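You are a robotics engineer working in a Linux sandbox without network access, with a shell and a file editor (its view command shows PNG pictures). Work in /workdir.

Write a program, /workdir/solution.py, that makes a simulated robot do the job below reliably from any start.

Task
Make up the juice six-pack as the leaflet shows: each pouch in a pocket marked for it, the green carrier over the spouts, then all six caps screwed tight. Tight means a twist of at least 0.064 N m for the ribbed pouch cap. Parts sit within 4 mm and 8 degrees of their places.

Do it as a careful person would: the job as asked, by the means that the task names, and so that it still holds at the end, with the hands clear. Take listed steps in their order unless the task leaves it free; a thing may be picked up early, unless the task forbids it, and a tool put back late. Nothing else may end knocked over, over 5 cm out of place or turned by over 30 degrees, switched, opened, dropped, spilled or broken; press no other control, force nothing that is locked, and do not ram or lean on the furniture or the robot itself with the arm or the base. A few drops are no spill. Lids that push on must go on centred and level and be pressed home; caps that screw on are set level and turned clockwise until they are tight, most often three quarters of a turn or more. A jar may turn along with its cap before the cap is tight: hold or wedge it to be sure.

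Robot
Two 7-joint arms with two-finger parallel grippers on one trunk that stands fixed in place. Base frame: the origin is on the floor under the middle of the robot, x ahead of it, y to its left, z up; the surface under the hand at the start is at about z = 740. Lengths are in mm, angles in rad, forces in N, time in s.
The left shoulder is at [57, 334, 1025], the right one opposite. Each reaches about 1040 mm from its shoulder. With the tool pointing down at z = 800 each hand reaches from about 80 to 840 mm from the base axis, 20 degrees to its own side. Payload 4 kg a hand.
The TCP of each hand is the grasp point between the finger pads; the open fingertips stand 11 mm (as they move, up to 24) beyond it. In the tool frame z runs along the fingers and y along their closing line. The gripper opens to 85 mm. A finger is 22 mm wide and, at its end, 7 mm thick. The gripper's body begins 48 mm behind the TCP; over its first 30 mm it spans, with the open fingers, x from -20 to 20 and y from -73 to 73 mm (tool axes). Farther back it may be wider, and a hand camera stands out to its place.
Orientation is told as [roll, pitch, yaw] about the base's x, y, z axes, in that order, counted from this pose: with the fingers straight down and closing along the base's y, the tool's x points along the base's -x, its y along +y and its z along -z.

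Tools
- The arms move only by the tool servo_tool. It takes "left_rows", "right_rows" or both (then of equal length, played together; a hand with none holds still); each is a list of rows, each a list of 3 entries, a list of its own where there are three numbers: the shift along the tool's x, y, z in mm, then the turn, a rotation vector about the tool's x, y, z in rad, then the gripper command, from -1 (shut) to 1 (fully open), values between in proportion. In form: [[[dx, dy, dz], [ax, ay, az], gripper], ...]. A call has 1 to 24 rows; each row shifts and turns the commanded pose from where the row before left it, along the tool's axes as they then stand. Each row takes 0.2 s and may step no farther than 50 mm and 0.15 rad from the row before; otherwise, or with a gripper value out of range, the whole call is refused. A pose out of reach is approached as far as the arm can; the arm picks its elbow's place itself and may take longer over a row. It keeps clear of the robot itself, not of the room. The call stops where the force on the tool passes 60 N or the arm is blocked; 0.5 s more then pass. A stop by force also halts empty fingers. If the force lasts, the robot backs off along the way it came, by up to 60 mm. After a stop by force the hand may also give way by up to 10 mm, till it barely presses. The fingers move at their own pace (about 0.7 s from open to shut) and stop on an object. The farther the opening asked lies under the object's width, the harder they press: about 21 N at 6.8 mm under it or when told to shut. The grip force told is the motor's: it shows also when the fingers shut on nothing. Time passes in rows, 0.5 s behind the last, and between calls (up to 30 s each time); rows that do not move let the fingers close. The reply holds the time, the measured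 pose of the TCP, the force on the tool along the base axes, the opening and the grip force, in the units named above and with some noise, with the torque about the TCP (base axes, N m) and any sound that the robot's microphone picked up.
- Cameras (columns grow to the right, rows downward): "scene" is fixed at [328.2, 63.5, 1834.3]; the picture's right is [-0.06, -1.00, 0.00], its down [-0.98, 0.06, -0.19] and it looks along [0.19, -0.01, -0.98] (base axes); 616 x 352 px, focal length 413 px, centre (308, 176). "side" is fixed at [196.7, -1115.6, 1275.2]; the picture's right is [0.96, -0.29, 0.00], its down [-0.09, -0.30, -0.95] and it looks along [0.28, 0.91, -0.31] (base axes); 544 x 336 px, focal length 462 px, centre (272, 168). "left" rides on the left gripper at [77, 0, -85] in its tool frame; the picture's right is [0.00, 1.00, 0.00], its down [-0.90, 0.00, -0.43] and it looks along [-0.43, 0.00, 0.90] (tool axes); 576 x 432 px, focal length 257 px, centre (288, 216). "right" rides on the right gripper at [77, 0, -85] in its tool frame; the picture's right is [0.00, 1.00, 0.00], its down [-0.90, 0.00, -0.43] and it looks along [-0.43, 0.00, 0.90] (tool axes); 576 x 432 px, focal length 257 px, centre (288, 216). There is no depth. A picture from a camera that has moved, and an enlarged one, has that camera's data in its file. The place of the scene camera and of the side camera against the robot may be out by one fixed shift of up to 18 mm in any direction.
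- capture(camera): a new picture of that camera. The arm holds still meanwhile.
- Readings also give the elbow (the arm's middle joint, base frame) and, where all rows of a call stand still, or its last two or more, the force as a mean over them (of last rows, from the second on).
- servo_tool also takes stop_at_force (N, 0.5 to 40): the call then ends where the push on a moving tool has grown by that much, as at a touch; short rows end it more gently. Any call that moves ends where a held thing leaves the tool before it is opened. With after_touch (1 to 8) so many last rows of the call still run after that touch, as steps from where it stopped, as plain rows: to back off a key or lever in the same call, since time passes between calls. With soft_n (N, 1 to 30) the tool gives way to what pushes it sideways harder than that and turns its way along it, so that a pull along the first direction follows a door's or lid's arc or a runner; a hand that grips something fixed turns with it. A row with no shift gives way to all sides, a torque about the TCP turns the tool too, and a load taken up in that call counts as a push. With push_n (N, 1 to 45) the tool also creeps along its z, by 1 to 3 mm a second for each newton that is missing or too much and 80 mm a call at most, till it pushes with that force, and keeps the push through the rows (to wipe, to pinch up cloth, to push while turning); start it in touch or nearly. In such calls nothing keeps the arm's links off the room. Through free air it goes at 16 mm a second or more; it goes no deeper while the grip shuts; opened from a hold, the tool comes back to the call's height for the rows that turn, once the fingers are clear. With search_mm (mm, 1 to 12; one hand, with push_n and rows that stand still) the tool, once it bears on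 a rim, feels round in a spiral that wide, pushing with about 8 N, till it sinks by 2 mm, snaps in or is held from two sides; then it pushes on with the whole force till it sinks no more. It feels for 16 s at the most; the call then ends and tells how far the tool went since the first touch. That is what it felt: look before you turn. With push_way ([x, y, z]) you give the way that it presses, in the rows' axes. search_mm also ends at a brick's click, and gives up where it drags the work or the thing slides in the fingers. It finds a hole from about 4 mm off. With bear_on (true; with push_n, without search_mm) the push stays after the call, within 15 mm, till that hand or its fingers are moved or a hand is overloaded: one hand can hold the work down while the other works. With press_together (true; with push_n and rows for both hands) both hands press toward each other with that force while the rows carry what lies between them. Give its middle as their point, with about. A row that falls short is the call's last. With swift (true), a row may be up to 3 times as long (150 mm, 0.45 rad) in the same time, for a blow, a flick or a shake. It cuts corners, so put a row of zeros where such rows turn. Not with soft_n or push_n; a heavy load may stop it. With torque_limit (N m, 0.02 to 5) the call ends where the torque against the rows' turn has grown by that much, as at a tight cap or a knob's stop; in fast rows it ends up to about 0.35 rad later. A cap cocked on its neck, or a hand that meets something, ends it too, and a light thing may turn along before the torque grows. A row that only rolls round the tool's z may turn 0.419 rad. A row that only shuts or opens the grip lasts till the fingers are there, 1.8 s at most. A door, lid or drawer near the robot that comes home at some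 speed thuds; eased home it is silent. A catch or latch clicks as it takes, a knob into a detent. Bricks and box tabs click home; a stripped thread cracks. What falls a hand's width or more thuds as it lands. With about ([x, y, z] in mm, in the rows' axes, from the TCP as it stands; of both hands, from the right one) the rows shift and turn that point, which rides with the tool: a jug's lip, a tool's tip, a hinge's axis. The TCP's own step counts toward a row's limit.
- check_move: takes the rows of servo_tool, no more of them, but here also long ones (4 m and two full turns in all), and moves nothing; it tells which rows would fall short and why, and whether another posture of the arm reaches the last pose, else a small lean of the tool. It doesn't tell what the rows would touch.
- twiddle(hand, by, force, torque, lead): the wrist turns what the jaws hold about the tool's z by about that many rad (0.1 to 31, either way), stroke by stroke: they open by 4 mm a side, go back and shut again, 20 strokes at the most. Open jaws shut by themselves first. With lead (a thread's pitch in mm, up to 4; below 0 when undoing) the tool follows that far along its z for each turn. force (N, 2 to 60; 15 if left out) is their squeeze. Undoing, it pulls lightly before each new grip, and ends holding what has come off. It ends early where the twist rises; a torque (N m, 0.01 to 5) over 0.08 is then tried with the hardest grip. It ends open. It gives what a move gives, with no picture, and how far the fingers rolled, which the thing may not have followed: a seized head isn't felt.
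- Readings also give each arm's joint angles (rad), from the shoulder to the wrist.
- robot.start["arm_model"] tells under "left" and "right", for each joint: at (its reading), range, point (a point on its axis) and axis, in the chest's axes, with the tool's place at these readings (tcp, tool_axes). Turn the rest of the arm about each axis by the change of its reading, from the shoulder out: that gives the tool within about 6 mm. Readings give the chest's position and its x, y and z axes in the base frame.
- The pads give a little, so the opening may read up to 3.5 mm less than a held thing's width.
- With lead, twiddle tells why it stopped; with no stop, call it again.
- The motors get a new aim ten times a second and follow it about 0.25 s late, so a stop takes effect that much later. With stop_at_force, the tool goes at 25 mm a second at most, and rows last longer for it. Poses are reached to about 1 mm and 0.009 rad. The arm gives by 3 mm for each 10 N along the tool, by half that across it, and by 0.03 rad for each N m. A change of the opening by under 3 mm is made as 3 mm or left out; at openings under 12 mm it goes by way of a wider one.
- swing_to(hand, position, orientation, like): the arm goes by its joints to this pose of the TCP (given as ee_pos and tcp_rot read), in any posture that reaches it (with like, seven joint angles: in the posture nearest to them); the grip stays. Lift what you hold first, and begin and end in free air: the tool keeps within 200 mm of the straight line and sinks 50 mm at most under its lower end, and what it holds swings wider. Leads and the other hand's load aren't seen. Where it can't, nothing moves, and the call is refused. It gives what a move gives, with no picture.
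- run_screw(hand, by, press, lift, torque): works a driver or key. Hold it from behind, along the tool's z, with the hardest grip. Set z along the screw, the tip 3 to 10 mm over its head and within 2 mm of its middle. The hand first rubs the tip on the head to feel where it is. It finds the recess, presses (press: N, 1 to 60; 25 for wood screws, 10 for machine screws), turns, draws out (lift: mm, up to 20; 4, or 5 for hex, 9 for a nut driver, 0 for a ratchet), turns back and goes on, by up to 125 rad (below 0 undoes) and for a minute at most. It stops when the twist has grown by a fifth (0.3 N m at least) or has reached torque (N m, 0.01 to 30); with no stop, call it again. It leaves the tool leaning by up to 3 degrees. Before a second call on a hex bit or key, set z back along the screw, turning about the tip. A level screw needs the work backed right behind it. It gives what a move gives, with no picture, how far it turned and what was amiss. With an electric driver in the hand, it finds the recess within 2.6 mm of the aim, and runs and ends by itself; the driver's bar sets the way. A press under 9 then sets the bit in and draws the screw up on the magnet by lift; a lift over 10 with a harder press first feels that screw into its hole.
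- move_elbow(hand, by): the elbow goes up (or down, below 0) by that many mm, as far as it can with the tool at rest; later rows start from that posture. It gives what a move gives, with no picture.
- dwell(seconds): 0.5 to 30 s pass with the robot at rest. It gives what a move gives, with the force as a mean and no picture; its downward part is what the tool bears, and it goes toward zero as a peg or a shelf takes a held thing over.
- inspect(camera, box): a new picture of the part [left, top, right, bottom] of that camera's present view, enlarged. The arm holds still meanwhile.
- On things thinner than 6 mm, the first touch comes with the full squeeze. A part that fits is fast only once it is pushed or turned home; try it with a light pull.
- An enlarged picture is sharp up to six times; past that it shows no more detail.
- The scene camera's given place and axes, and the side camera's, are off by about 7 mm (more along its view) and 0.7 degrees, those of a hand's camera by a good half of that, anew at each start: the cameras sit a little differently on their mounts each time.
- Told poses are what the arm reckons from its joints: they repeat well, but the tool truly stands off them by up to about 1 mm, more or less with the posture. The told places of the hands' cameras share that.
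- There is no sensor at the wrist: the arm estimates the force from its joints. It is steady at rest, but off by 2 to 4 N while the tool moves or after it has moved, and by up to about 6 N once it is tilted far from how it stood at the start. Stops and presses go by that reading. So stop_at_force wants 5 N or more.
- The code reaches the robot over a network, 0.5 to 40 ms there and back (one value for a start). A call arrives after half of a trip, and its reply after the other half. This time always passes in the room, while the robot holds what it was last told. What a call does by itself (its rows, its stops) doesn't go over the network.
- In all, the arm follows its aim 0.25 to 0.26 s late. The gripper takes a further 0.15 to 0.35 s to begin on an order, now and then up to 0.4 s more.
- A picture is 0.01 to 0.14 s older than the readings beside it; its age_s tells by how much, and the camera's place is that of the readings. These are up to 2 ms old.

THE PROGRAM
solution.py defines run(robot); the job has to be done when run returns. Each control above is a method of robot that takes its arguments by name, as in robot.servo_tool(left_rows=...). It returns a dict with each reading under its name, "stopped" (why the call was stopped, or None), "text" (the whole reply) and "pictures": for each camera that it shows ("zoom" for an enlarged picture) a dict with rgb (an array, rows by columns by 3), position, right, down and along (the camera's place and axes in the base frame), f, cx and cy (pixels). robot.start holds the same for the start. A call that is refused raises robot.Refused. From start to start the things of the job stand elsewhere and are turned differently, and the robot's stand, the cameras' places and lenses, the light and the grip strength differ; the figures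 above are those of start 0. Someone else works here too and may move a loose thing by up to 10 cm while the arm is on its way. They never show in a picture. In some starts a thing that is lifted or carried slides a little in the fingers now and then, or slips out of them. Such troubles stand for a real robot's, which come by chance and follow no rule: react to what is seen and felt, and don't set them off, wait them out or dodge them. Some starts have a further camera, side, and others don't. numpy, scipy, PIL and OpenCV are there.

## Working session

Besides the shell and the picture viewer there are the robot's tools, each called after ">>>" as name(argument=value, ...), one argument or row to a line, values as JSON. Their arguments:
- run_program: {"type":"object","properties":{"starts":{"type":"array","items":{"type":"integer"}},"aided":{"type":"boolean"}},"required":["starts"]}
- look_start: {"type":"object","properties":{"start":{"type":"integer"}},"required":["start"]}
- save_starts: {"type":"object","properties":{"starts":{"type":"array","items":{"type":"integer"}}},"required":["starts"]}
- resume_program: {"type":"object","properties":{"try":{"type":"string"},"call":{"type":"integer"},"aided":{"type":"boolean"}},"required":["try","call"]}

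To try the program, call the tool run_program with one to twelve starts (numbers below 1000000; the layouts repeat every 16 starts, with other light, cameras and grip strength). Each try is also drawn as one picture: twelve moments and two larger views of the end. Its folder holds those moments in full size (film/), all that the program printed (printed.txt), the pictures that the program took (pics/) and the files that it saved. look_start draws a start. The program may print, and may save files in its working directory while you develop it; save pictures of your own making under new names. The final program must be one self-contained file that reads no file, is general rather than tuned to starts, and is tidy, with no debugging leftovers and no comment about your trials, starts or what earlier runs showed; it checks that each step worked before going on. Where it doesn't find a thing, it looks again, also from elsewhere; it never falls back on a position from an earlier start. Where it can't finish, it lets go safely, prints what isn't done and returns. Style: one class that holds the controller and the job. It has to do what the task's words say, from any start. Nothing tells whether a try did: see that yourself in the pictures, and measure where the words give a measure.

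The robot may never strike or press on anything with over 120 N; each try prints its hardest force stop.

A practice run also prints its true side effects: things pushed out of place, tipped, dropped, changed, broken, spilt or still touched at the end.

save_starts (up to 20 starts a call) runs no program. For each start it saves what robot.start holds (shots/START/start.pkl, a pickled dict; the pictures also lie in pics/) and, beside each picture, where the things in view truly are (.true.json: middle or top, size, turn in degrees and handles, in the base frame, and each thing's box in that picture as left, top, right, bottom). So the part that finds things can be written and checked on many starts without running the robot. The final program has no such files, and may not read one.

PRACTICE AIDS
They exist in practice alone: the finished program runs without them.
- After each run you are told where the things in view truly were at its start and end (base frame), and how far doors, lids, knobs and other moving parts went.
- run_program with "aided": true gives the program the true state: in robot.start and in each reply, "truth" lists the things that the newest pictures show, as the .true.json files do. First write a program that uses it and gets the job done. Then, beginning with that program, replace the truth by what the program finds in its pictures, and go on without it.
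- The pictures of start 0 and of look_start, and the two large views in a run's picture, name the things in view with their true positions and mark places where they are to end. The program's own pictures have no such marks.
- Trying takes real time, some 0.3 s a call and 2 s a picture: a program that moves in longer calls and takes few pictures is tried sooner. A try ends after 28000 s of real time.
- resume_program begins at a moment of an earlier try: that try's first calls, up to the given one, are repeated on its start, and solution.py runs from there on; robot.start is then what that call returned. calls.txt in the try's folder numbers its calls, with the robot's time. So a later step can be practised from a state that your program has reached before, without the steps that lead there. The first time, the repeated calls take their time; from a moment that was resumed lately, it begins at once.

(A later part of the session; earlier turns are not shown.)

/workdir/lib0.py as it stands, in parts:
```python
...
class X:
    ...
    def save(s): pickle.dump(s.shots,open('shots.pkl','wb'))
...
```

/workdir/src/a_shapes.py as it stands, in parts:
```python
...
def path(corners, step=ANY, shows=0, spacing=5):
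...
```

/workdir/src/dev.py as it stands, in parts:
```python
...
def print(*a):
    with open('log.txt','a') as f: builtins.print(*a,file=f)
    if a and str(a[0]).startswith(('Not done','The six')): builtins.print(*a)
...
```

```bash
cd /workdir && for d in runs/027_start* runs/028_start*; do echo "$(basename $d) calls=$(wc -l < $d/calls.txt) pics=$(grep -c capture $d/calls.txt) elbow=$(grep -c move_elbow $d/calls.txt) tw=$(grep -c twiddle $d/calls.txt) | $(tr '\n' ' ' < $d/printed.txt)| $(python3 -c "
import re,sys
s=''.join({'capture':'c','servo_tool':'s','swing_to':'W','twiddle':'T','move_elbow':'e'}[l.split()[-1]] for l in open('$d/calls.txt'))
print('surveys',len(re.findall(r'(?:[se]+c){3}[se]*W(?:[se]+c){3}',s)) ,'swings',s.count('W'))")"; done
python3 -c "
from PIL import Image, ImageDraw
import glob
runs = sorted(glob.glob('runs/027_start*')+glob.glob('runs/028_start*'))
sheet = Image.new('RGB', (4*384, 4*288))
for i, r in enumerate(runs):
    im = Image.open(sorted(glob.glob(r+'/pics/*.png'))[-1]).convert('RGB').resize((384, 288))
    ImageDraw.Draw(im).text((4, 4), r[14:], fill=(255, 255, 0))
    sheet.paste(im, (384*(i%4), 288*(i//4)))
sheet.save('/tmp/end_sheet_027.png')
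"
```

```text
027_start80 calls=379 pics=79 elbow=1 tw=6 | The six-pack is made up. | surveys 2 swings 8
027_start81 calls=405 pics=89 elbow=0 tw=8 | The six-pack is made up. | surveys 2 swings 6
027_start82 calls=396 pics=86 elbow=0 tw=6 | The six-pack is made up. | surveys 3 swings 6
027_start83 calls=375 pics=79 elbow=0 tw=8 | The six-pack is made up. | surveys 2 swings 6
027_start84 calls=375 pics=82 elbow=1 tw=6 | The six-pack is made up. | surveys 2 swings 6
027_start85 calls=390 pics=84 elbow=0 tw=6 | The six-pack is made up. | surveys 2 swings 6
027_start86 calls=377 pics=82 elbow=0 tw=6 | The six-pack is made up. | surveys 2 swings 6
027_start87 calls=432 pics=94 elbow=3 tw=7 | The six-pack is made up. | surveys 4 swings 8
027_start88 calls=396 pics=91 elbow=0 tw=6 | The six-pack is made up. | surveys 3 swings 8
027_start89 calls=383 pics=82 elbow=0 tw=6 | The six-pack is made up. | surveys 3 swings 8
027_start90 calls=384 pics=83 elbow=1 tw=6 | The six-pack is made up. | surveys 2 swings 6
027_start91 calls=379 pics=82 elbow=0 tw=6 | The six-pack is made up. | surveys 2 swings 6
028_start92 calls=392 pics=86 elbow=0 tw=7 | The six-pack is made up. | surveys 3 swings 6
028_start93 calls=400 pics=89 elbow=0 tw=7 | The six-pack is made up. | surveys 2 swings 8
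028_start94 calls=397 pics=92 elbow=1 tw=6 | The six-pack is made up. | surveys 3 swings 8
028_start95 calls=422 pics=93 elbow=1 tw=7 | The six-pack is made up. | surveys 4 swings 8
```

View /tmp/end_sheet_027.png

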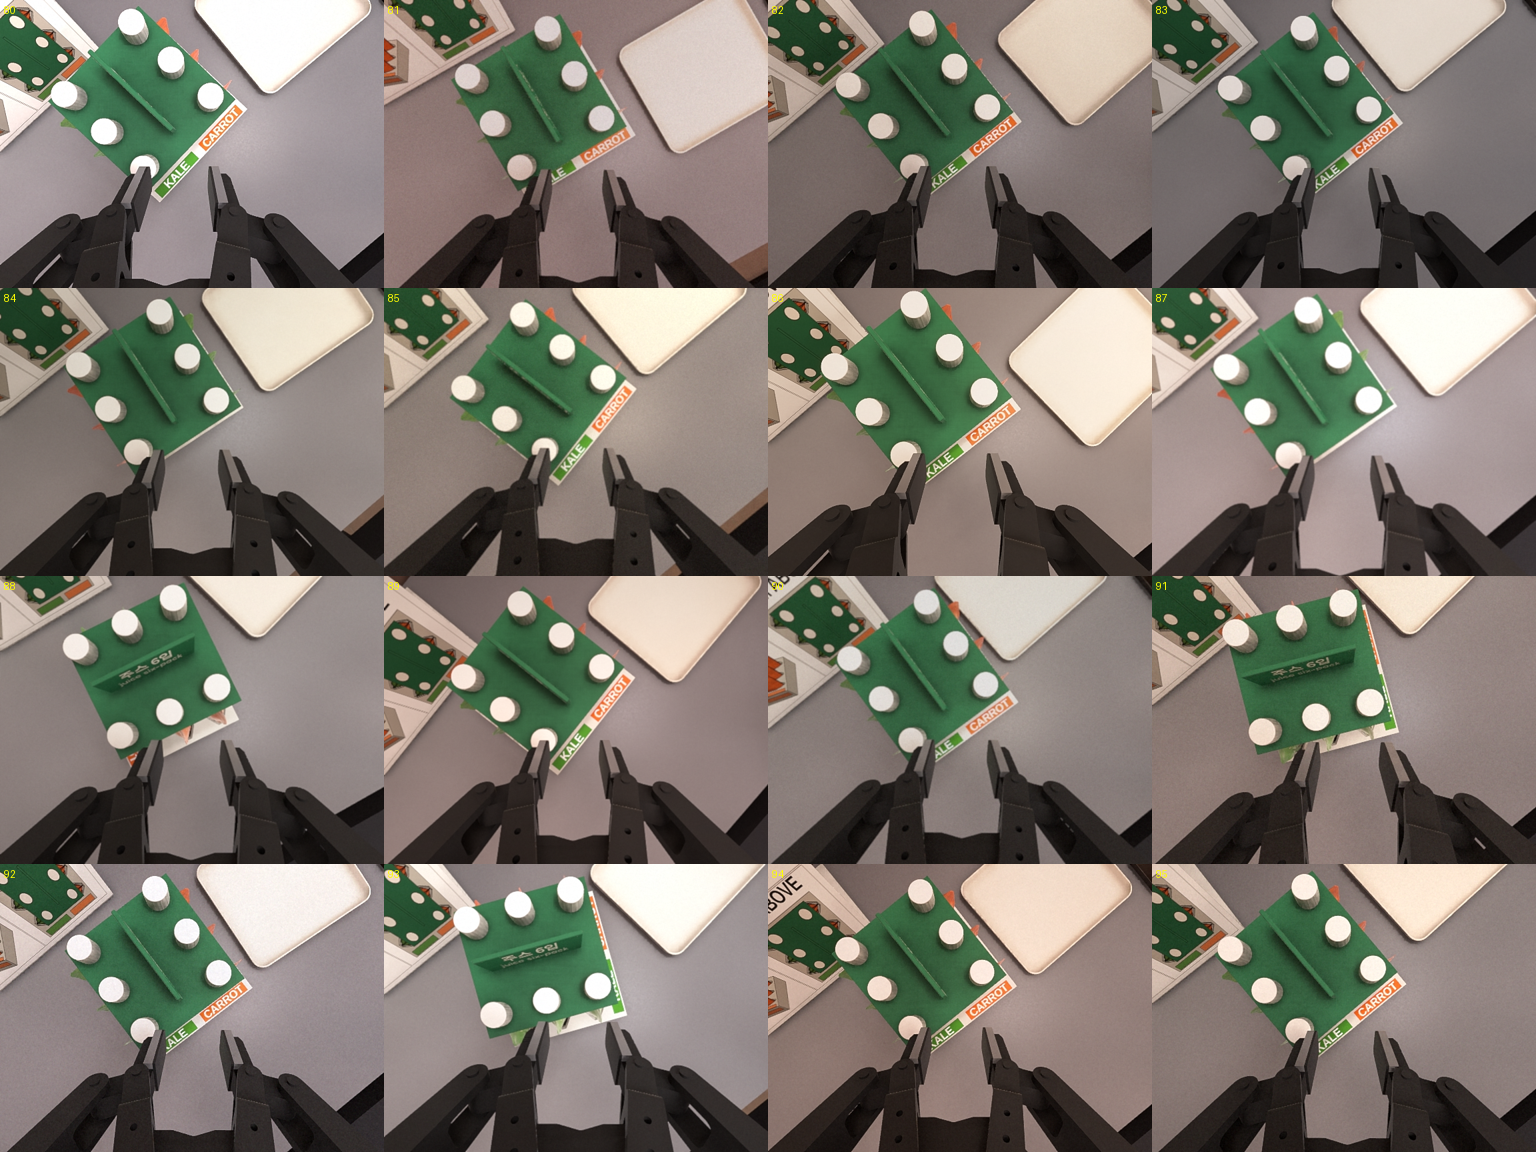

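```bash
cd /workdir && cmp solution.py candidate_027.py && cmp solution.py runs/027_start80/solution.py && echo same; ls runs | grep -E '^02[78]'; cat /tmp/sheet.py; for d in runs/027_* runs/028_*; do [ -d $d ] && echo "$d pics=$(ls $d/pics/*.png | wc -l) calls=$(wc -l < $d/calls.txt) printed: $(cat $d/printed.txt | tr '\n' '|' | cut -c1-200)"; done
```

```text
same
027_start80
027_start81
027_start82
027_start83
027_start84
027_start85
027_start86
027_start87
027_start88
027_start89
027_start90
027_start91
028_start92
028_start93
028_start94
028_start95
import sys, glob, os
from PIL import Image, ImageDraw
run, lo, hi, out = sys.argv[1], int(sys.argv[2]), int(sys.argv[3]), sys.argv[4]
fs = sorted(glob.glob(f'runs/{run}/pics/*.png'))[lo:hi]
cols = 6
sheet = Image.new('RGB', (cols*288, ((len(fs)+cols-1)//cols)*216))
for i, f in enumerate(fs):
    im = Image.open(f).convert('RGB').resize((288, 216))
    ImageDraw.Draw(im).text((4, 4), os.path.basename(f), fill=(255, 255, 0))
    sheet.paste(im, (288*(i%cols), 216*(i//cols)))
sheet.save(out)
runs/027_start80 pics=83 calls=379 printed: The six-pack is made up.|
runs/027_start81 pics=93 calls=405 printed: The six-pack is made up.|
runs/027_start82 pics=90 calls=396 printed: The six-pack is made up.|
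runs/027_start83 pics=83 calls=375 printed: The six-pack is made up.|
runs/027_start84 pics=86 calls=375 printed: The six-pack is made up.|
runs/027_start85 pics=88 calls=390 printed: The six-pack is made up.|
runs/027_start86 pics=86 calls=377 printed: The six-pack is made up.|
runs/027_start87 pics=98 calls=432 printed: The six-pack is made up.|
runs/027_start88 pics=95 calls=396 printed: The six-pack is made up.|
runs/027_start89 pics=86 calls=383 printed: The six-pack is made up.|
runs/027_start90 pics=87 calls=384 printed: The six-pack is made up.|
runs/027_start91 pics=86 calls=379 printed: The six-pack is made up.|
runs/028_start92 pics=90 calls=392 printed: The six-pack is made up.|
runs/028_start93 pics=93 calls=400 printed: The six-pack is made up.|
runs/028_start94 pics=96 calls=397 printed: The six-pack is made up.|
runs/028_start95 pics=97 calls=422 printed: The six-pack is made up.|
```

```bash
cd /workdir && sed -n 1,60p runs/027_start87/calls.txt | cut -c1-200; ls runs/027_start87
```

```text
1 8.4 s swing_to
2 14.8 s swing_to
3 19.8 s servo_tool
4 19.8 s capture
5 22.6 s servo_tool
6 22.6 s capture
7 24.8 s servo_tool
8 24.8 s capture
9 28.8 s swing_to
10 30.0 s servo_tool
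11 30.0 s capture
12 32.6 s servo_tool
13 32.6 s capture
14 34.4 s servo_tool
15 35.2 s move_elbow
16 36.6 s servo_tool
17 37.3 s servo_tool
18 37.4 s capture
19 57.8 s servo_tool
20 57.8 s capture
21 58.6 s servo_tool
22 61.4 s servo_tool
23 61.4 s capture
24 62.2 s servo_tool
25 64.1 s servo_tool
26 65.4 s servo_tool
27 70.4 s servo_tool
28 72.2 s servo_tool
29 72.2 s capture
30 73.0 s servo_tool
31 75.8 s servo_tool
32 77.2 s servo_tool
33 78.5 s servo_tool
34 78.5 s capture
35 82.9 s servo_tool
36 85.6 s swing_to
37 89.4 s servo_tool
38 89.4 s capture
39 90.3 s servo_tool
40 92.9 s servo_tool
41 93.0 s capture
42 93.8 s servo_tool
43 95.2 s servo_tool
44 96.5 s servo_tool
45 101.3 s servo_tool
46 101.3 s capture
47 102.3 s servo_tool
48 105.1 s servo_tool
49 106.4 s servo_tool
50 107.8 s servo_tool
51 107.8 s capture
52 111.8 s servo_tool
53 111.8 s capture
54 112.7 s servo_tool
55 115.5 s servo_tool
56 115.5 s capture
57 116.3 s servo_tool
58 117.7 s servo_tool
59 119.0 s servo_tool
60 123.9 s servo_tool
calls.txt
film
film.png
pics
printed.txt
solution.py
```

```bash
cd /workdir && wc -l solution.py && grep -n "def " solution.py && sed -n '/def run(self/,$p' solution.py | head -150
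```

```text
1180 solution.py
71:def frame(position=(0, 0, 0), turn=(0, 0, 0)):
79:def standing(x, y, z, yaw=0.0):
83:def raised(pose, height):
87:def placed(pose, points):
91:def turn_of(pose):
95:def yaw_of(pose):
99:def apart(a, b):
104:def wrapped(angle):
108:def leaning(heading, lean):
113:def grasp(kind, heading, lean):
119:def found(kind, pose, seat=None):
124:def hand_balls(opening):
142:def edges(points, directions, step, shows):
146:def path(corners, step=ANY, shows=0, spacing=5):
155:def oblong(middle, half_x, half_y, step=ANY, shows=0):
160:def circle(middle, radius, step=ANY, shows=0, count=32):
167:def plate(height, shows, holes=GRID):
210:def coloured(colours):
215:def hand_hulls(opening):
230:    def __init__(self, robot):
259:    def order(self, control, **arguments):
265:    def blocked(self):
269:    def tool(self, hand):
276:    def heading(hand, pose):
281:    def legs(self, hand, start, goal, step):
296:    def links(self, hand, joints):
306:    def clear_steps(self, hand, steps, gap):
326:    def play(self, hand, steps, **options):
338:    def send(self, hand, steps, **options):
354:    def move(self, hand, *goals, step=40, **options):
365:    def safe_height(self, hand):
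371:    def travel(self, hand, goal):
377:    def lower(self, hand, goal):
386:    def jaws(self, hand, opening):
389:    def holding(self, hand, kind=None):
394:    def take_turn(self, hand):
400:    def parking(self, hand):
404:    def park(self, hand):
420:    def room(self, hand, poses, opening, things):
439:    def strain(self, hand, poses, opening=None, things=()):
455:    def others(self, *left_out):
458:    def strain_at(self, hand, thing, pose, grips, things):
466:    def plan_carry(self, thing, goal):
488:    def cap_grips(self, hand, cap, pose, things):
494:    def screw_grips(self, hand, pouch, stroke):
506:    def plan_cap(self, cap, ends):
521:    def look(self, hand):
534:    def mask(self, view):
546:    def camera(self, view):
549:    def pixels(self, view, points, camera=None):
554:    def sample(image, pixels):
558:    def colours(self, views, points):
564:    def tint(self, views, points):
570:    def overhead(self, view, corner, size, scale):
579:    def grain(self, views, corner, size, scale):
589:    def match(self, views, shape, middle, half, scale, yaws=(0.0,), count=1):
613:    def nearest_edges(self, view, shape, pose, camera, reach):
634:    def fit(self, terms, spread, reaches):
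654:    def refine(self, views, shape, pose, shift, turn=(0, 0, 0), reaches=(4, 3, 2)):
656:        def terms(values):
662:    def pouch_turned(self, views, pose):
675:    def spot(self, views, kind, pose, reach=18):
685:    def survey(self):
700:    def interpret(self, views):
712:    def search(self, views, shape, height, scale, turns=(0,), count=1):
716:    def calibrate(self, views):
734:        def unpack(values):
739:        def terms(values):
754:    def find_bounds(self, views):
770:    def pack(self):
774:    def find_pack(self, views, reach):
787:    def in_the_open(self, pose):
795:    def find_carrier(self, views):
805:    def find_pouches(self, views):
823:    def find_caps(self, views):
834:    def free_spot(self):
838:        def clearance(spot):
850:    def locate(self, hand, thing, turn=False):
862:    def find_held(self, view):
876:    def overlook(self, hand, like=None):
894:    def inspect(self, hand, like=None):
920:    def loose(self, kind):
923:    def seated(self, *kinds):
926:    def at_seat(self, seat, *kinds):
929:    def take(self, thing, plan):
951:    def release(self, hand):
960:    def put(self, hand, goal, slack, over_pack):
962:        def hover():
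985:    def let_go(self):
996:    def pocket(self, seat):
999:    def barred_caps(self):
1006:    def bring_out(self, cap):
1015:    def filled(self, seat):
1022:    def fill(self, seat):
1039:    def carrier_seat(self):
1046:    def fit_carrier(self):
1065:    def set_cap(self, pouch):
1067:        def goal():
1082:    def screw(self, pouch):
1090:        def at(angle, turned):
1122:    def tighten(self, hand, pose, lean):
1134:    def open_steps(self):
1154:    def work(self):
1167:    def run(self):
1179:def run(robot):
    def run(self):
        try:
            self.work()
        except self.robot.Refused as refusal:
            print(f"The robot refused a move: {refusal}")
        amiss = "; ".join(step[0] for step in self.open_steps())
        print(f"Not done: {amiss}. Any later steps were left." if amiss else "The six-pack is made up.")
        self.let_go()
        if self.at_work:
            self.park(self.at_work)


def run(robot):
    SixPack(robot).run()
```

```bash
cd /workdir && for r in runs/027_* runs/028_*; do echo -n "$(basename $r): "; awk '{c=$4; if(c=="servo_tool")printf "."; else if(c=="capture")printf "c"; else if(c=="swing_to")printf "S"; else if(c=="twiddle")printf "T"; else if(c=="move_elbow")printf "e"; else if(c=="check_move")printf "k"; else if(c=="inspect")printf "i"; else printf "?"}' $r/calls.txt; echo; done
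```

```text
027_start80: .SS.c.c.cS.c.c..e.cS.c..c.....c....c.c..c.....c....c.c..c.....c....c.c..c....c....c.c..c....c.....c.c..c....c....c.S.c.c.c..c....c.....c.c.c..c....c....c.c................T..c.c.c..c....c....c.c................T..c.c.c..c....c....c.c................T..c.c.c..c....c....c.c................T..c.c.S..c..c....c....c.c................T..c.c.S.c..c....c....c.c................T..c.c.S
027_start81: .SS.c.c.cS.c.c.cS..c..c......c....c..c..c.....c.c.c.c....c.c..c.....c....c.c..c.....c....c.c..c....c....c.c..c....c....c.c..c....c....c.S.c.c.c..c....c.....c.c.c..c....c.c.c.c....c.c................T..c.c.c..c....c....c.c................T.T..c.c.c..c....c....c.c................T..c.c.c..c....c....c.c................T..c.c.c..c....c....c.c................T..c.c.c..c....c....c.c................T.T..c.c.S
027_start82: .SS.c.c.cS.c.c..c.c..c.....c....c.S.c..c.....c.....c.c..c.....c....c.c..c.....c....c.c..c....c....c.c..c....c.....c.c..c....c....c.S.c.c.c..c....c.....c.c.c..c....c....c.c................T..c.c.c..c....c.c.c.c....c.c................T..c.c.c..c....c....c.c................T..c.c.c..c....c....c.c................T..c.c.c..c....c....c.c................T..c.c.c..c....c....c.c................T..c.c.S
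027_start83: SS.c.c.cS.c.c..cS.c..c....c.....c.c..c....c....c.c..c....c....c.c..c....c....c.c..c....c....c.c..c....c.....c.S.c.c.c..c....c.....c.c.c..c....c....c.c................T..c.c.c..c....c....c.c................T..c.c.c..c....c....c.c................T..c.c.c..c....c....c.c................T.T..c.c.c..c....c....c.c................T..c.c..c..c.....c....c.c................T.T..c.c.S
027_start84: SS.c.c.cS.c.c.e..cS.c..c....c....c.c..c....c....c.c..c....c....c.c..c....c....c.c..c....c....c.S.c..c....c....c.c.c.c..c....c.....c.c.c..c....c....c.c................T..c.c.c..c....c.c.c.c....c.c................T..c.c.c..c....c....c.c................T..c.c.c..c....c....c.c................T..c.c.c..c....c....c.c................T..c.c.c..c....c....c.c................T..c.c.S
027_start85: SS.c.c.cS.c.c.cS.c..c.....c....c.c..c.....c....c.c..c....c....c.c..c....c....c.c..c....c....c.c..c....c....c.S.c.c.c..c....c.....c.c.c..c....c.c.c.c....c.c................T..c.c.c..c....c......c.c................T..c.c.c..c....c....c.c................T..c.c.c..c....c.....c.....c.....c.c................T..c.c.c..c....c.....c.c................T..c.c.c..c....c....c.c................T..c.c.S
027_start86: SS.c.c.cS.c.c.cS.c..c.....c....c.c..c.....c....c.c..c.....c....c.c..c....c....c.c..c....c....c.c..c....c....c.S.c.c.c..c....c.....c.c.c..c....c....c.c................T..c.c.c..c....c.c.c.c....c.c................T..c.c.c..c....c....c.c................T..c.c.c..c....c....c.c................T..c.c.c..c....c....c.c................T..c.c..c..c.....c....c.c................T..c.c.S
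027_start87: SS.c.c.cS.c.c.e..c.c..c.....c....c.S.c..c....c....c.c..c....c.....c.c..c....c.....c.c..c....c....c.c..c....c....c.c..c......c.c.cS.c.c.cS.c..c....c.....c.S.c.c.c..c....c.....c.c.c..c....c....c.c................T..c.c.c..c....c.....c.c................T..c.c.c..c....c....c.c................T.T..c.c.c..c....c....c.c................T..c.c..c..c....c....c.c................T..c.c...e...e.c..c.....c.c.c.c....c.c................T..c.c.S
027_start88: SS.c.c.cS.c.c.cS.c..c.....c....c.c..c....c....c.c..c....c....c.c..c....c....c.c..c....c.....c.c..c....c.c.c.c....c.S.c.c.c.c.c.cS.c.c.cS.c.c.c..c....c.....c.c.c..c....c....c.c................T..c.c.c..c....c....c.c................T..c.c.c..c....c....c.c................T..c.c.c..c....c....c.c................T..c.c.c..c....c.....c.c................T..c.c..c..c....c....c.c................T..c.c.S
027_start89: SS.c.c.cS.c.c.cS.c..c.....c....c.c..c.....c....c.c..c.....c....c.c..c....c....c.c..c....c....c.c..c....c.....c.S.c.c.c..c....c.....c.c.S..c..c....c....c.c................T..c.c.c..c....c.c.c.c....c.c................T..c.c.c..c....c.....c.c................T..c.c.c..c....c....c.c................T..c.c.c..c....c.....c.c................T..c.c.S.c..c....c....c.c................T..c.c.S
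027_start90: SS.c.c.cS.c.c.cS.c..c....c....c.c..c....c....c.c..c....c....c.c..c....c....c.c..c....c....c.c..c....c....c.S.c.c.c..c....c.....c.c.c..c....c....c.c................T..c.c.c..c....c.c.c.c....c.c................T..c.c.c..c....c....c.c................T..c.c.c..c....c....c.c................T..c.c.c..c....c....c.c................T..c.c..e...c..c.....c.....c....c.c................T..c.c.S
027_start91: SS.c.c.cS.c.c.cS.c..c.....c....c.c..c.....c.....c.c..c....c.c.c.c....c.c..c....c....c.c..c....c....c.c..c....c....c.S.c.c.c..c.....c.....c.c.c..c....c.....c.c................T..c.c.c..c....c....c.c................T..c.c.c..c....c.....c.c................T..c.c.c..c....c....c.c................T..c.c.c..c....c....c.c................T..c.c.c..c....c.....c.c................T..c.c.S
028_start92: SS.c.c.cS.c.c..c.c..c.....c....c.S.c..c....c....c.c..c....c....c.c..c....c....c.c..c....c....c.c..c....c....c.c..c....c.c.c.c....c.S.c.c.c..c....c.....c.c.c..c....c....c.c................T..c.c.c..c....c....c.c................T..c.c.c..c....c....c.c................T..c.c.c..c....c....c.c................T.T..c.c.c..c....c....c.c................T..c.c.c..c....c....c.c................T..c.c.S
028_start93: SS.c.c.cS.c.c..cS.c..c.....c....c.c..c....c....c.c..c....c.c.c.c....c.c..c....c....c.c..c....c....c.c..c....c....c.S.c.c.c..c.....c.....c.c.c..c....c....c.c................T..c.c.c..c....c....c.c................T..c.c.c..c....c.c.c.c.....c.c.c.c....c.S.c................T..c.c.S.c..c....c....c.c................T..c.c.c..c....c....c.c................T.T..c.c..c..c....c....c.c................T..c.c.S
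028_start94: SS.c.c.cS.c.c.e..cS.c..c....c....c.c..c....c....c.c..c....c....c.c..c....c....c.c..c....c....c.c..c....c.c.c.c....c.S.c.c.c..c....c.....c.c.c.c.c.cS.c.c.cS.c..c....c....c.c................T..c.c.c..c....c.c.c.c....c.c................T..c.c.c..c....c....c.c................T..c.c.c..c....c....c.c................T..c.c.c..c....c....c.c................T..c.c.c..c....c....c.c................T..c.c.S
028_start95: S.S.c.c.cS.c.c.c.c..c.....c....c.S.c..c.....c.c.c.c.....c.c..c.....c....c.c..c.....c....c.c..c....c....c.c..c....c.....c.c..c....c....c.S.c.c.c..c....c.....c.c.c..c....c....c.c................T..c.c.c.c.c.cS.c.c.c.c..c....c....c.c................T..c.c.S.c..c....c....c.c................T..c.c.c..c....c....c.c................T..c.c.c..c....c.....c.c................T..c.c...e..c...c....c.....c.c................T.T..c.c.S
```

```bash
cd /workdir && sed -n 845,1166p solution.py
```

```text
        spots = [standing(x, y, self.table) for x in range(380, 500, 20) for y in range(-120, 200, 20)]
        return max(spots, key=clearance)

    # ------------------------------------------------------------------ looking closely

    def locate(self, hand, thing, turn=False):
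        """Find a thing from where the hand is. True if it is about where it was thought to be."""
        views = [self.look(hand)]
        pose = self.spot(views, thing.kind, thing.pose)
        if pose is None:
            return False
        if thing.kind in FLAVOURS:
            pose = standing(*pose[:3, 3], yaw_of(thing.pose))
            pose = self.pouch_turned(views, pose) if turn else pose
        thing.pose = pose
        return True

    def find_held(self, view):
        """Correct a hand's grip by how its view shows the cap or the carrier to sit in the fingers."""
        hand, kind = view.hand, self.held[view.hand].kind
        pose = view.tool @ np.linalg.inv(self.grip[hand])
        if kind == "cap":
            pose = standing(*pose[:3, 3], self.heading(hand, view.tool))
            seen, share = self.refine([view], CAP_SHAPE, pose, (1.5, 0.5, 2), reaches=(10, 6, 3, 2))
        elif kind == "carrier":
            seen, share = self.refine([view], CARRIER_SHAPE, pose, (2, 3, 3), (0.05, 0.03, 0.03), (12, 8, 4, 2))
        else:
            return
        if share > 0.3:
            self.grip[hand] = self.grip[hand] @ np.linalg.inv(view.tool) @ pose @ np.linalg.inv(seen) @ view.tool

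    def overlook(self, hand, like=None):
        """Two views of the whole pack, with the hand turned about like this pose as far as it can be."""
        top = frame(placed(self.jig.pose, GRID_IN_JIG + (0, 0, POUCH_HEIGHT)))
        angles = np.array([(heading, lean) for heading in HEADINGS for lean in LEANS[:7]])
        pairs = np.array([[top @ leaning(*turn) @ frame((-42, side, -96)) for side in (-48, 48)] for turn in angles])
        pairs[..., 2, 3] += np.maximum(self.safe_height(hand) - (pairs[..., 2, 3] + pairs[..., 2, :3] @ PINCH), 0)
        cost = self.strain(hand, pairs, self.opening[hand]).reshape(-1, 2).sum(axis=1)
        if like is None:
            cost += 30 * (angles[:, 1] - 0.4) ** 2
        else:
            cost += 30 * (angles[:, 1] - np.arccos(-like[2, 2].clip(-1, 1))) ** 2
            cost += 3 * wrapped(angles[:, 0] - self.heading(hand, like)) ** 2
        views = []
        for pose in pairs[cost.argmin()]:
            self.travel(hand, pose)
            views.append(self.look(hand))
        return views

    def inspect(self, hand, like=None):
        """Look at the pack from two sides and measure each thing on it. True if they are all there."""
        views, count = self.overlook(hand, like), len(self.things)
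        if not self.find_pack(views, 15):
            return False
        pose, share = self.refine(views, JIG_SHAPE, self.jig.pose, (2, 2, 0), (0, 0, 0.02))
        self.jig.pose = pose if share > 0.3 else self.jig.pose
        if self.seated("carrier") and not self.seated("cap"):
            seen = self.refine(views, CARRIER_SHAPE, self.carrier.pose, (1, 1, 4), (0.05, 0.05, 0.01), (8, 5, 3, 2))[0]
            self.carrier_home = placed(seen, GRID)[:, 2].max() < self.carrier_seat()[2, 3] + 4.5
        for pouch in self.seated(*FLAVOURS):
            cap = self.at_seat(pouch.seat, "cap")
            thing, covered = cap or pouch, self.seated("carrier") and not cap
            if covered:
                pose, share = self.refine(views, BORE_SHAPE, pouch.pose, (2, 2, 0), reaches=(5, 3, 2))
            else:
                shape = CAP_ON_GREEN_SHAPE if cap else FLANGE_SHAPE
                pose, share = self.refine(views, shape, thing.pose, (2, 2, 3), reaches=(8, 5, 3, 2))
            if share > 0.35:
                thing.pose = pose
            elif not covered:
                self.things = self.others(thing)
        return len(self.things) == count

    # ------------------------------------------------------------------ handling

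    def loose(self, kind):
        return [thing for thing in self.things if thing.kind == kind and thing.seat is None]

    def seated(self, *kinds):
        return [thing for thing in self.things if thing.kind in kinds and thing.seat is not None]

    def at_seat(self, seat, *kinds):
        return next((thing for thing in self.seated(*kinds) if thing.seat == seat), None)

    def take(self, thing, plan):
        """Pick a thing up as planned, going by looks from close by. True if it is in the hand."""
        hand = plan.hand
        if not np.isfinite(plan.cost):
            return False
        self.take_turn(hand)
        self.opening[hand] = GRIPS[thing.kind].opening
        if not self.travel(hand, raised(thing.pose @ plan.grip, HOVER)) or not self.locate(hand, thing, turn=True):
            return False
        self.move(hand, raised(thing.pose @ plan.grip, HOVER))
        if self.lower(hand, thing.pose @ plan.grip) > 3 or not self.locate(hand, thing):
            return False
        if apart(self.tool(hand), thing.pose @ plan.grip) > 4:
            return False
        self.move(hand, thing.pose @ plan.grip)
        self.jaws(hand, 0)
        if not self.holding(hand, thing.kind):
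            return False
        self.held[hand], self.grip[hand], self.origin = thing, plan.grip, thing.pose
        thing.seat = None
        return self.move(hand, raised(self.aim[hand], HOVER), step=15) and self.holding(hand)

    def release(self, hand):
        """Open the jaws where they are and draw them up."""
        thing, self.held[hand] = self.held[hand], None
        if thing:
            thing.pose = self.tool(hand) @ np.linalg.inv(self.grip[hand])
        if self.opening[hand] < 20:
            self.jaws(hand, GRIPS[thing.kind if thing else "cap"].opening)
        self.move(hand, raised(self.aim[hand], HOVER), step=15)

    def put(self, hand, goal, slack, over_pack):
        """Lower the held thing to the pose that goal() gives after a look. True if it is home there."""
        def hover():
            return self.travel(hand, raised(goal() @ self.grip[hand], HOVER + 5)) and self.holding(hand)

        for nudge in NUDGES:
            if not hover():
                return False
            view = self.look(hand)
            if over_pack and not self.find_pack([view], 3):
                if not (self.find_pack(self.overlook(hand, self.aim[hand]), 15) and hover()):
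                    return False
                view = self.look(hand)
            self.find_held(view)
            end = frame(nudge) @ goal() @ self.grip[hand]
            self.move(hand, raised(end, HOVER))
            short = self.lower(hand, raised(end, -2))
            if self.blocked() or not self.holding(hand):
                return False
            if short < slack:
                self.release(hand)
                return True
            self.move(hand, raised(end, HOVER + 5), step=15)
        return False

    def let_go(self):
        """Set what a hand still holds back where it was taken, and open."""
        for hand in SIDES:
            if self.held[hand] and self.holding(hand):
                self.travel(hand, raised(self.origin @ self.grip[hand], HOVER))
                self.lower(hand, raised(self.origin @ self.grip[hand], -5))
            if self.held[hand] or self.opening[hand] == 0:
                self.release(hand)

    # ------------------------------------------------------------------ the job

    def pocket(self, seat):
        return self.jig.pose @ frame(GRID[seat] + GRID_IN_JIG)

    def barred_caps(self):
        """The caps that the finished pack would bar the way to."""
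        pack = [found("carrier", raised(self.jig.pose @ frame(GRID_IN_JIG), FLANGE_HEIGHT))]
        pack += [found("kale", self.pocket(seat)) for seat in range(len(GRID))]
        return [cap for cap in self.loose("cap")
                if min(self.cap_grips(hand, cap, cap.pose, self.others(cap) + pack)[0][:7].min() for hand in SIDES) > 4]

    def bring_out(self, cap):
        """Move a cap to a free place on the table."""
        spot = self.free_spot()
        plan = self.plan_cap(cap, lambda hand: self.cap_grips(hand, cap, spot, self.others(cap)))
        if not (self.take(cap, plan) and self.put(plan.hand, lambda: spot @ plan.turn, 8, over_pack=False)):
            return False
        cap.pose = spot
        return self.locate(plan.hand, cap)

    def filled(self, seat):
        """Whether a pouch of the flavour that it is marked for stands home in this pocket."""
        pouch = self.at_seat(seat, self.columns[seat // 3])
        if pouch is None or self.seated("carrier"):
            return pouch is not None
        return apart(pouch.pose, self.pocket(seat)) < 3.7 and abs(pouch.pose[2, 3] - self.pocket(seat)[2, 3]) < 3.7

    def fill(self, seat):
        """Stand a pouch of the right flavour in a pocket, or set the one that is there right."""
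        flavour = self.columns[seat // 3]
        farthest = max(self.loose(flavour), key=lambda thing: thing.pose[0, 3], default=None)
        pouch = self.at_seat(seat, flavour) or farthest
        if pouch is None:
            return False
        plan = self.plan_carry(pouch, self.pocket(seat))
        if not (self.take(pouch, plan)
                and self.put(plan.hand, lambda: self.pocket(seat) @ plan.turn, 15, over_pack=True)):
            return False
        pouch.pose = self.pocket(seat) @ plan.turn
        if not self.locate(plan.hand, pouch):
            return False
        pouch.seat = seat
        return self.filled(seat)

    def carrier_seat(self):
        """The carrier's pose on the pouches' flanges, with its holes round the spouts as they stand."""
        spouts = np.array([self.at_seat(seat, *FLAVOURS).pose[:3, 3] for seat in range(len(GRID))])
        middle = spouts.mean(axis=0)
        yaw = np.angle(((spouts - middle) @ (1, 1j, 0) * (GRID @ (1, -1j, 0))).sum())
        return standing(*middle[:2], self.pocket(0)[2, 3] + FLANGE_HEIGHT, yaw)

    def fit_carrier(self):
        """Lay the carrier over the six spouts, or lay it anew if it hangs on one."""
        if self.carrier is None:
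            return False
        plan = self.plan_carry(self.carrier, self.carrier_seat())
        if not self.inspect(plan.hand, self.carrier_seat() @ plan.turn @ plan.grip):
            return False
        if self.carrier_home or not all(self.filled(seat) for seat in range(len(GRID))):
            return self.carrier_home
        for pouch in self.seated(*FLAVOURS):
            pouch.pose[2, 3] = self.pocket(0)[2, 3]
        if not (self.take(self.carrier, plan)
                and self.put(plan.hand, lambda: self.carrier_seat() @ plan.turn, 8, over_pack=False)):
            return False
        self.carrier.seat, self.carrier.pose = 0, self.carrier_seat()
        if not self.inspect(plan.hand):
            self.carrier.seat = None
        return self.carrier_home

    def set_cap(self, pouch):
        """Set a cap level on this pouch's spout."""
        def goal():
            return frame(placed(pouch.pose, (0, 0, CAP_SET)))

        ends = {hand: self.screw_grips(hand, pouch, 0) for hand in SIDES}
        plans = [(self.plan_cap(cap, ends.get), cap) for cap in self.loose("cap")]
        if not plans:
            return False
        plan, cap = min(plans, key=lambda choice: choice[0].cost)
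        if not (self.take(cap, plan) and self.put(plan.hand, lambda: goal() @ plan.turn, 6, over_pack=True)):
            return False
        cap.pose, self.turned[pouch.seat], self.tight[pouch.seat] = goal(), 0.0, False
        if self.locate(plan.hand, cap):
            cap.seat = pouch.seat
        return cap.seat is not None

    def screw(self, pouch):
        """Turn the cap on this pouch clockwise until it is tight, easing it toward the pocket's middle."""
        seat, cap = pouch.seat, self.at_seat(pouch.seat, "cap")
        choices = {hand: self.screw_grips(hand, pouch, STROKE) for hand in SIDES}
        hand = min(SIDES, key=lambda hand: choices[hand][0].min() + (hand != self.at_work))
        best = choices[hand][0].argmin()
        lean, first = LEANS[best], choices[hand][1][best] + STROKE / 2

        def at(angle, turned):
            x, y = cap.pose[:2, 3] + (self.pocket(seat) - cap.pose)[:2, 3] * 0.6 * turned / THREAD_TURN
            height = pouch.pose[2, 3] + CAP_SET - THREAD_LEAD * turned / (2 * np.pi)
            return frame((x, y, height)) @ grasp("cap", first - angle, lean)

        self.take_turn(hand)
        self.opening[hand] = 40
        near = apart(frame(placed(self.aim[hand], PINCH)), cap.pose) < 10
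        (self.move if near else self.travel)(hand, raised(at(0, self.turned[seat]), HOVER))
        if not self.locate(hand, cap) or self.lower(hand, at(0, self.turned[seat])) > 3:
            self.things = self.others(cap)
            return False
        sweep = THREAD_TURN / np.ceil(THREAD_TURN / STROKE)
        angles = np.linspace(0, sweep, 11)
        while self.turned[seat] < THREAD_TURN - sweep / 2:
            self.jaws(hand, 0)
            if not self.holding(hand, "cap"):
                return False
            steps = [(at(angle, self.turned[seat] + angle), 0) for angle in angles[1:]]
            steps += [(steps[-1][0], 0), (steps[-1][0], 40)]
            self.turned[seat] += sweep
            if not self.play(hand, steps + [(at(angle, self.turned[seat]), 40) for angle in angles[-2::-1]]):
                return False
        cost, headings = self.screw_grips(hand, pouch, STROKE / 4)
        best = np.argmin(cost + 10 * LEANS)
        lean, first = LEANS[best], headings[best] + STROKE / 8
        firm = self.tighten(hand, at(0, THREAD_TURN), lean)
        self.release(hand)
        cap.pose[2, 3] = pouch.pose[2, 3] + CAP_HOME
        self.tight[seat] = self.inspect(hand) and firm and cap.pose[2, 3] - pouch.pose[2, 3] < CAP_HOME + 3.2
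        return self.tight[seat]

    def tighten(self, hand, pose, lean):
        """Give the cap short turns till it stops the wrist at once, or twice running. True if it does."""
        stops = 0
        for _ in range(15):
            self.move(hand, pose)
            self.order(self.robot.twiddle, hand=hand, by=0.3, lead=THREAD_LEAD, torque=TIGHT + 0.23 * lean)
            self.aim[hand], self.opening[hand] = self.tool(hand), 40
            stops = stops + 1 if "twist" in (self.now["stopped"] or "") else 0
            if stops == 2 or (stops and abs(self.now["fingers rolled"]) < 0.08):
                return True
        return False

    def open_steps(self):
        """What is left of the leaflet's first unfinished stage. A step is what is amiss, a method and its arguments."""
        if self.jig is None:
            return [("the jig was not found", lambda: False)]
        seats = sorted(range(len(GRID)), key=lambda seat: -self.pocket(seat)[0, 3])
        barred = [] if self.seated(*FLAVOURS) else self.barred_caps()
        steps = [("a cap is out of reach", self.bring_out, cap) for cap in barred]
        steps += [(f"pocket {seat + 1} lacks its {flavour} pouch", self.fill, seat)
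                  for flavour in FLAVOURS for seat in seats
                  if self.columns[seat // 3] == flavour and not self.filled(seat)]
        if steps or not self.carrier_home:
            return steps or [("the carrier is not over the spouts", self.fit_carrier)]
        for seat in seats:
            pouch = self.at_seat(seat, *FLAVOURS)
            if not self.at_seat(seat, "cap"):
                steps.append((f"the pouch in pocket {seat + 1} has no cap", self.set_cap, pouch))
            elif not self.tight[seat]:
                steps.append((f"the cap over pocket {seat + 1} is not tight", self.screw, pouch))
        return steps

    def work(self):
        """Do step after step; where one fails, let go, look the table over anew and try again."""
        for hand in SIDES:
            self.park(hand)
        self.survey()
        tries = Counter()
        while steps := [step for step in self.open_steps() if tries[step[0]] < TRIES]:
            amiss, method, *arguments = steps[0]
            tries[amiss] += 1
            if not method(*arguments):
                self.let_go()
                self.survey()
```

```bash
cd /workdir && python3 - <<'E'
import glob,os
for r in ['027_start87','027_start88','028_start94','028_start95']:
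    calls=[l.split() for l in open(f'runs/{r}/calls.txt')]
    s=''.join({'servo_tool':'.','capture':'c','swing_to':'S','twiddle':'T','move_elbow':'e'}.get(c[3],'?') for c in calls)
    i=s.find('c.c.cS.c.c.c',20)
    n=s[:i].count('c')
    fs=sorted(glob.glob(f'runs/{r}/pics/*.png'))
    print(r,i,calls[i],'captures before',n,[os.path.basename(f) for f in fs[:6]], len(fs), s.count('c'))
    print([ (c[0],c[1],c[3][0]) for c in calls[i-12:i+3]])
E
```

```text
027_start87 124 ['125', '216.0', 's', 'capture'] captures before 32 ['000_left.png', '000_right.png', '000_scene.png', '000_side.png', '006_right.png', '009_right.png'] 98 94
[('113', '199.1', 'c'), ('114', '203.3', 's'), ('115', '203.3', 'c'), ('116', '204.2', 's'), ('117', '207.0', 's'), ('118', '207.0', 'c'), ('119', '207.9', 's'), ('120', '209.2', 's'), ('121', '210.6', 's'), ('122', '211.9', 's'), ('123', '213.4', 's'), ('124', '216.0', 's'), ('125', '216.0', 'c'), ('126', '218.8', 's'), ('127', '218.8', 'c')]
027_start88 123 ['124', '220.0', 's', 'capture'] captures before 36 ['000_left.png', '000_right.png', '000_scene.png', '000_side.png', '006_right.png', '009_right.png'] 95 91
[('112', '198.7', 's'), ('113', '200.1', 's'), ('114', '200.1', 'c'), ('115', '201.6', 's'), ('116', '205.6', 's'), ('117', '209.1', 's'), ('118', '209.1', 'c'), ('119', '210.6', 's'), ('120', '210.6', 'c'), ('121', '215.8', 's'), ('122', '215.8', 'c'), ('123', '220.0', 's'), ('124', '220.0', 'c'), ('125', '222.5', 's'), ('126', '222.5', 'c')]
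028_start94 142 ['143', '235.5', 's', 'capture'] captures before 41 ['000_left.png', '000_right.png', '000_scene.png', '000_side.png', '006_right.png', '009_right.png'] 96 92
[('131', '215.4', 'c'), ('132', '216.2', 's'), ('133', '219.0', 's'), ('134', '220.2', 's'), ('135', '221.5', 's'), ('136', '224.7', 's'), ('137', '224.8', 'c'), ('138', '226.1', 's'), ('139', '226.1', 'c'), ('140', '230.7', 's'), ('141', '230.7', 'c'), ('142', '235.5', 's'), ('143', '235.5', 'c'), ('144', '238.1', 's'), ('145', '238.1', 'c')]
028_start95 201 ['202', '362.3', 's', 'capture'] captures before 52 ['000_left.png', '000_right.png', '000_scene.png', '000_side.png', '007_right.png', '010_right.png'] 97 93
[('190', '329.9', 's'), ('191', '335.3', 's'), ('192', '337.0', 's'), ('193', '349.2', 't'), ('194', '350.5', 's'), ('195', '352.7', 's'), ('196', '352.7', 'c'), ('197', '354.0', 's'), ('198', '354.0', 'c'), ('199', '358.1', 's'), ('200', '358.1', 'c'), ('201', '362.3', 's'), ('202', '362.3', 'c'), ('203', '364.8', 's'), ('204', '364.8', 'c')]
```

```bash
cd /workdir && python3 /tmp/sheet.py 027_start87 32 44 /tmp/r87.png; python3 /tmp/sheet.py 027_start88 36 48 /tmp/r88.png;  python3 /tmp/sheet.py 028_start94 41 53 /tmp/r94.png; python3 /tmp/sheet.py 028_start95 52 64 /tmp/r95.png
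```

```text
(no output)
```

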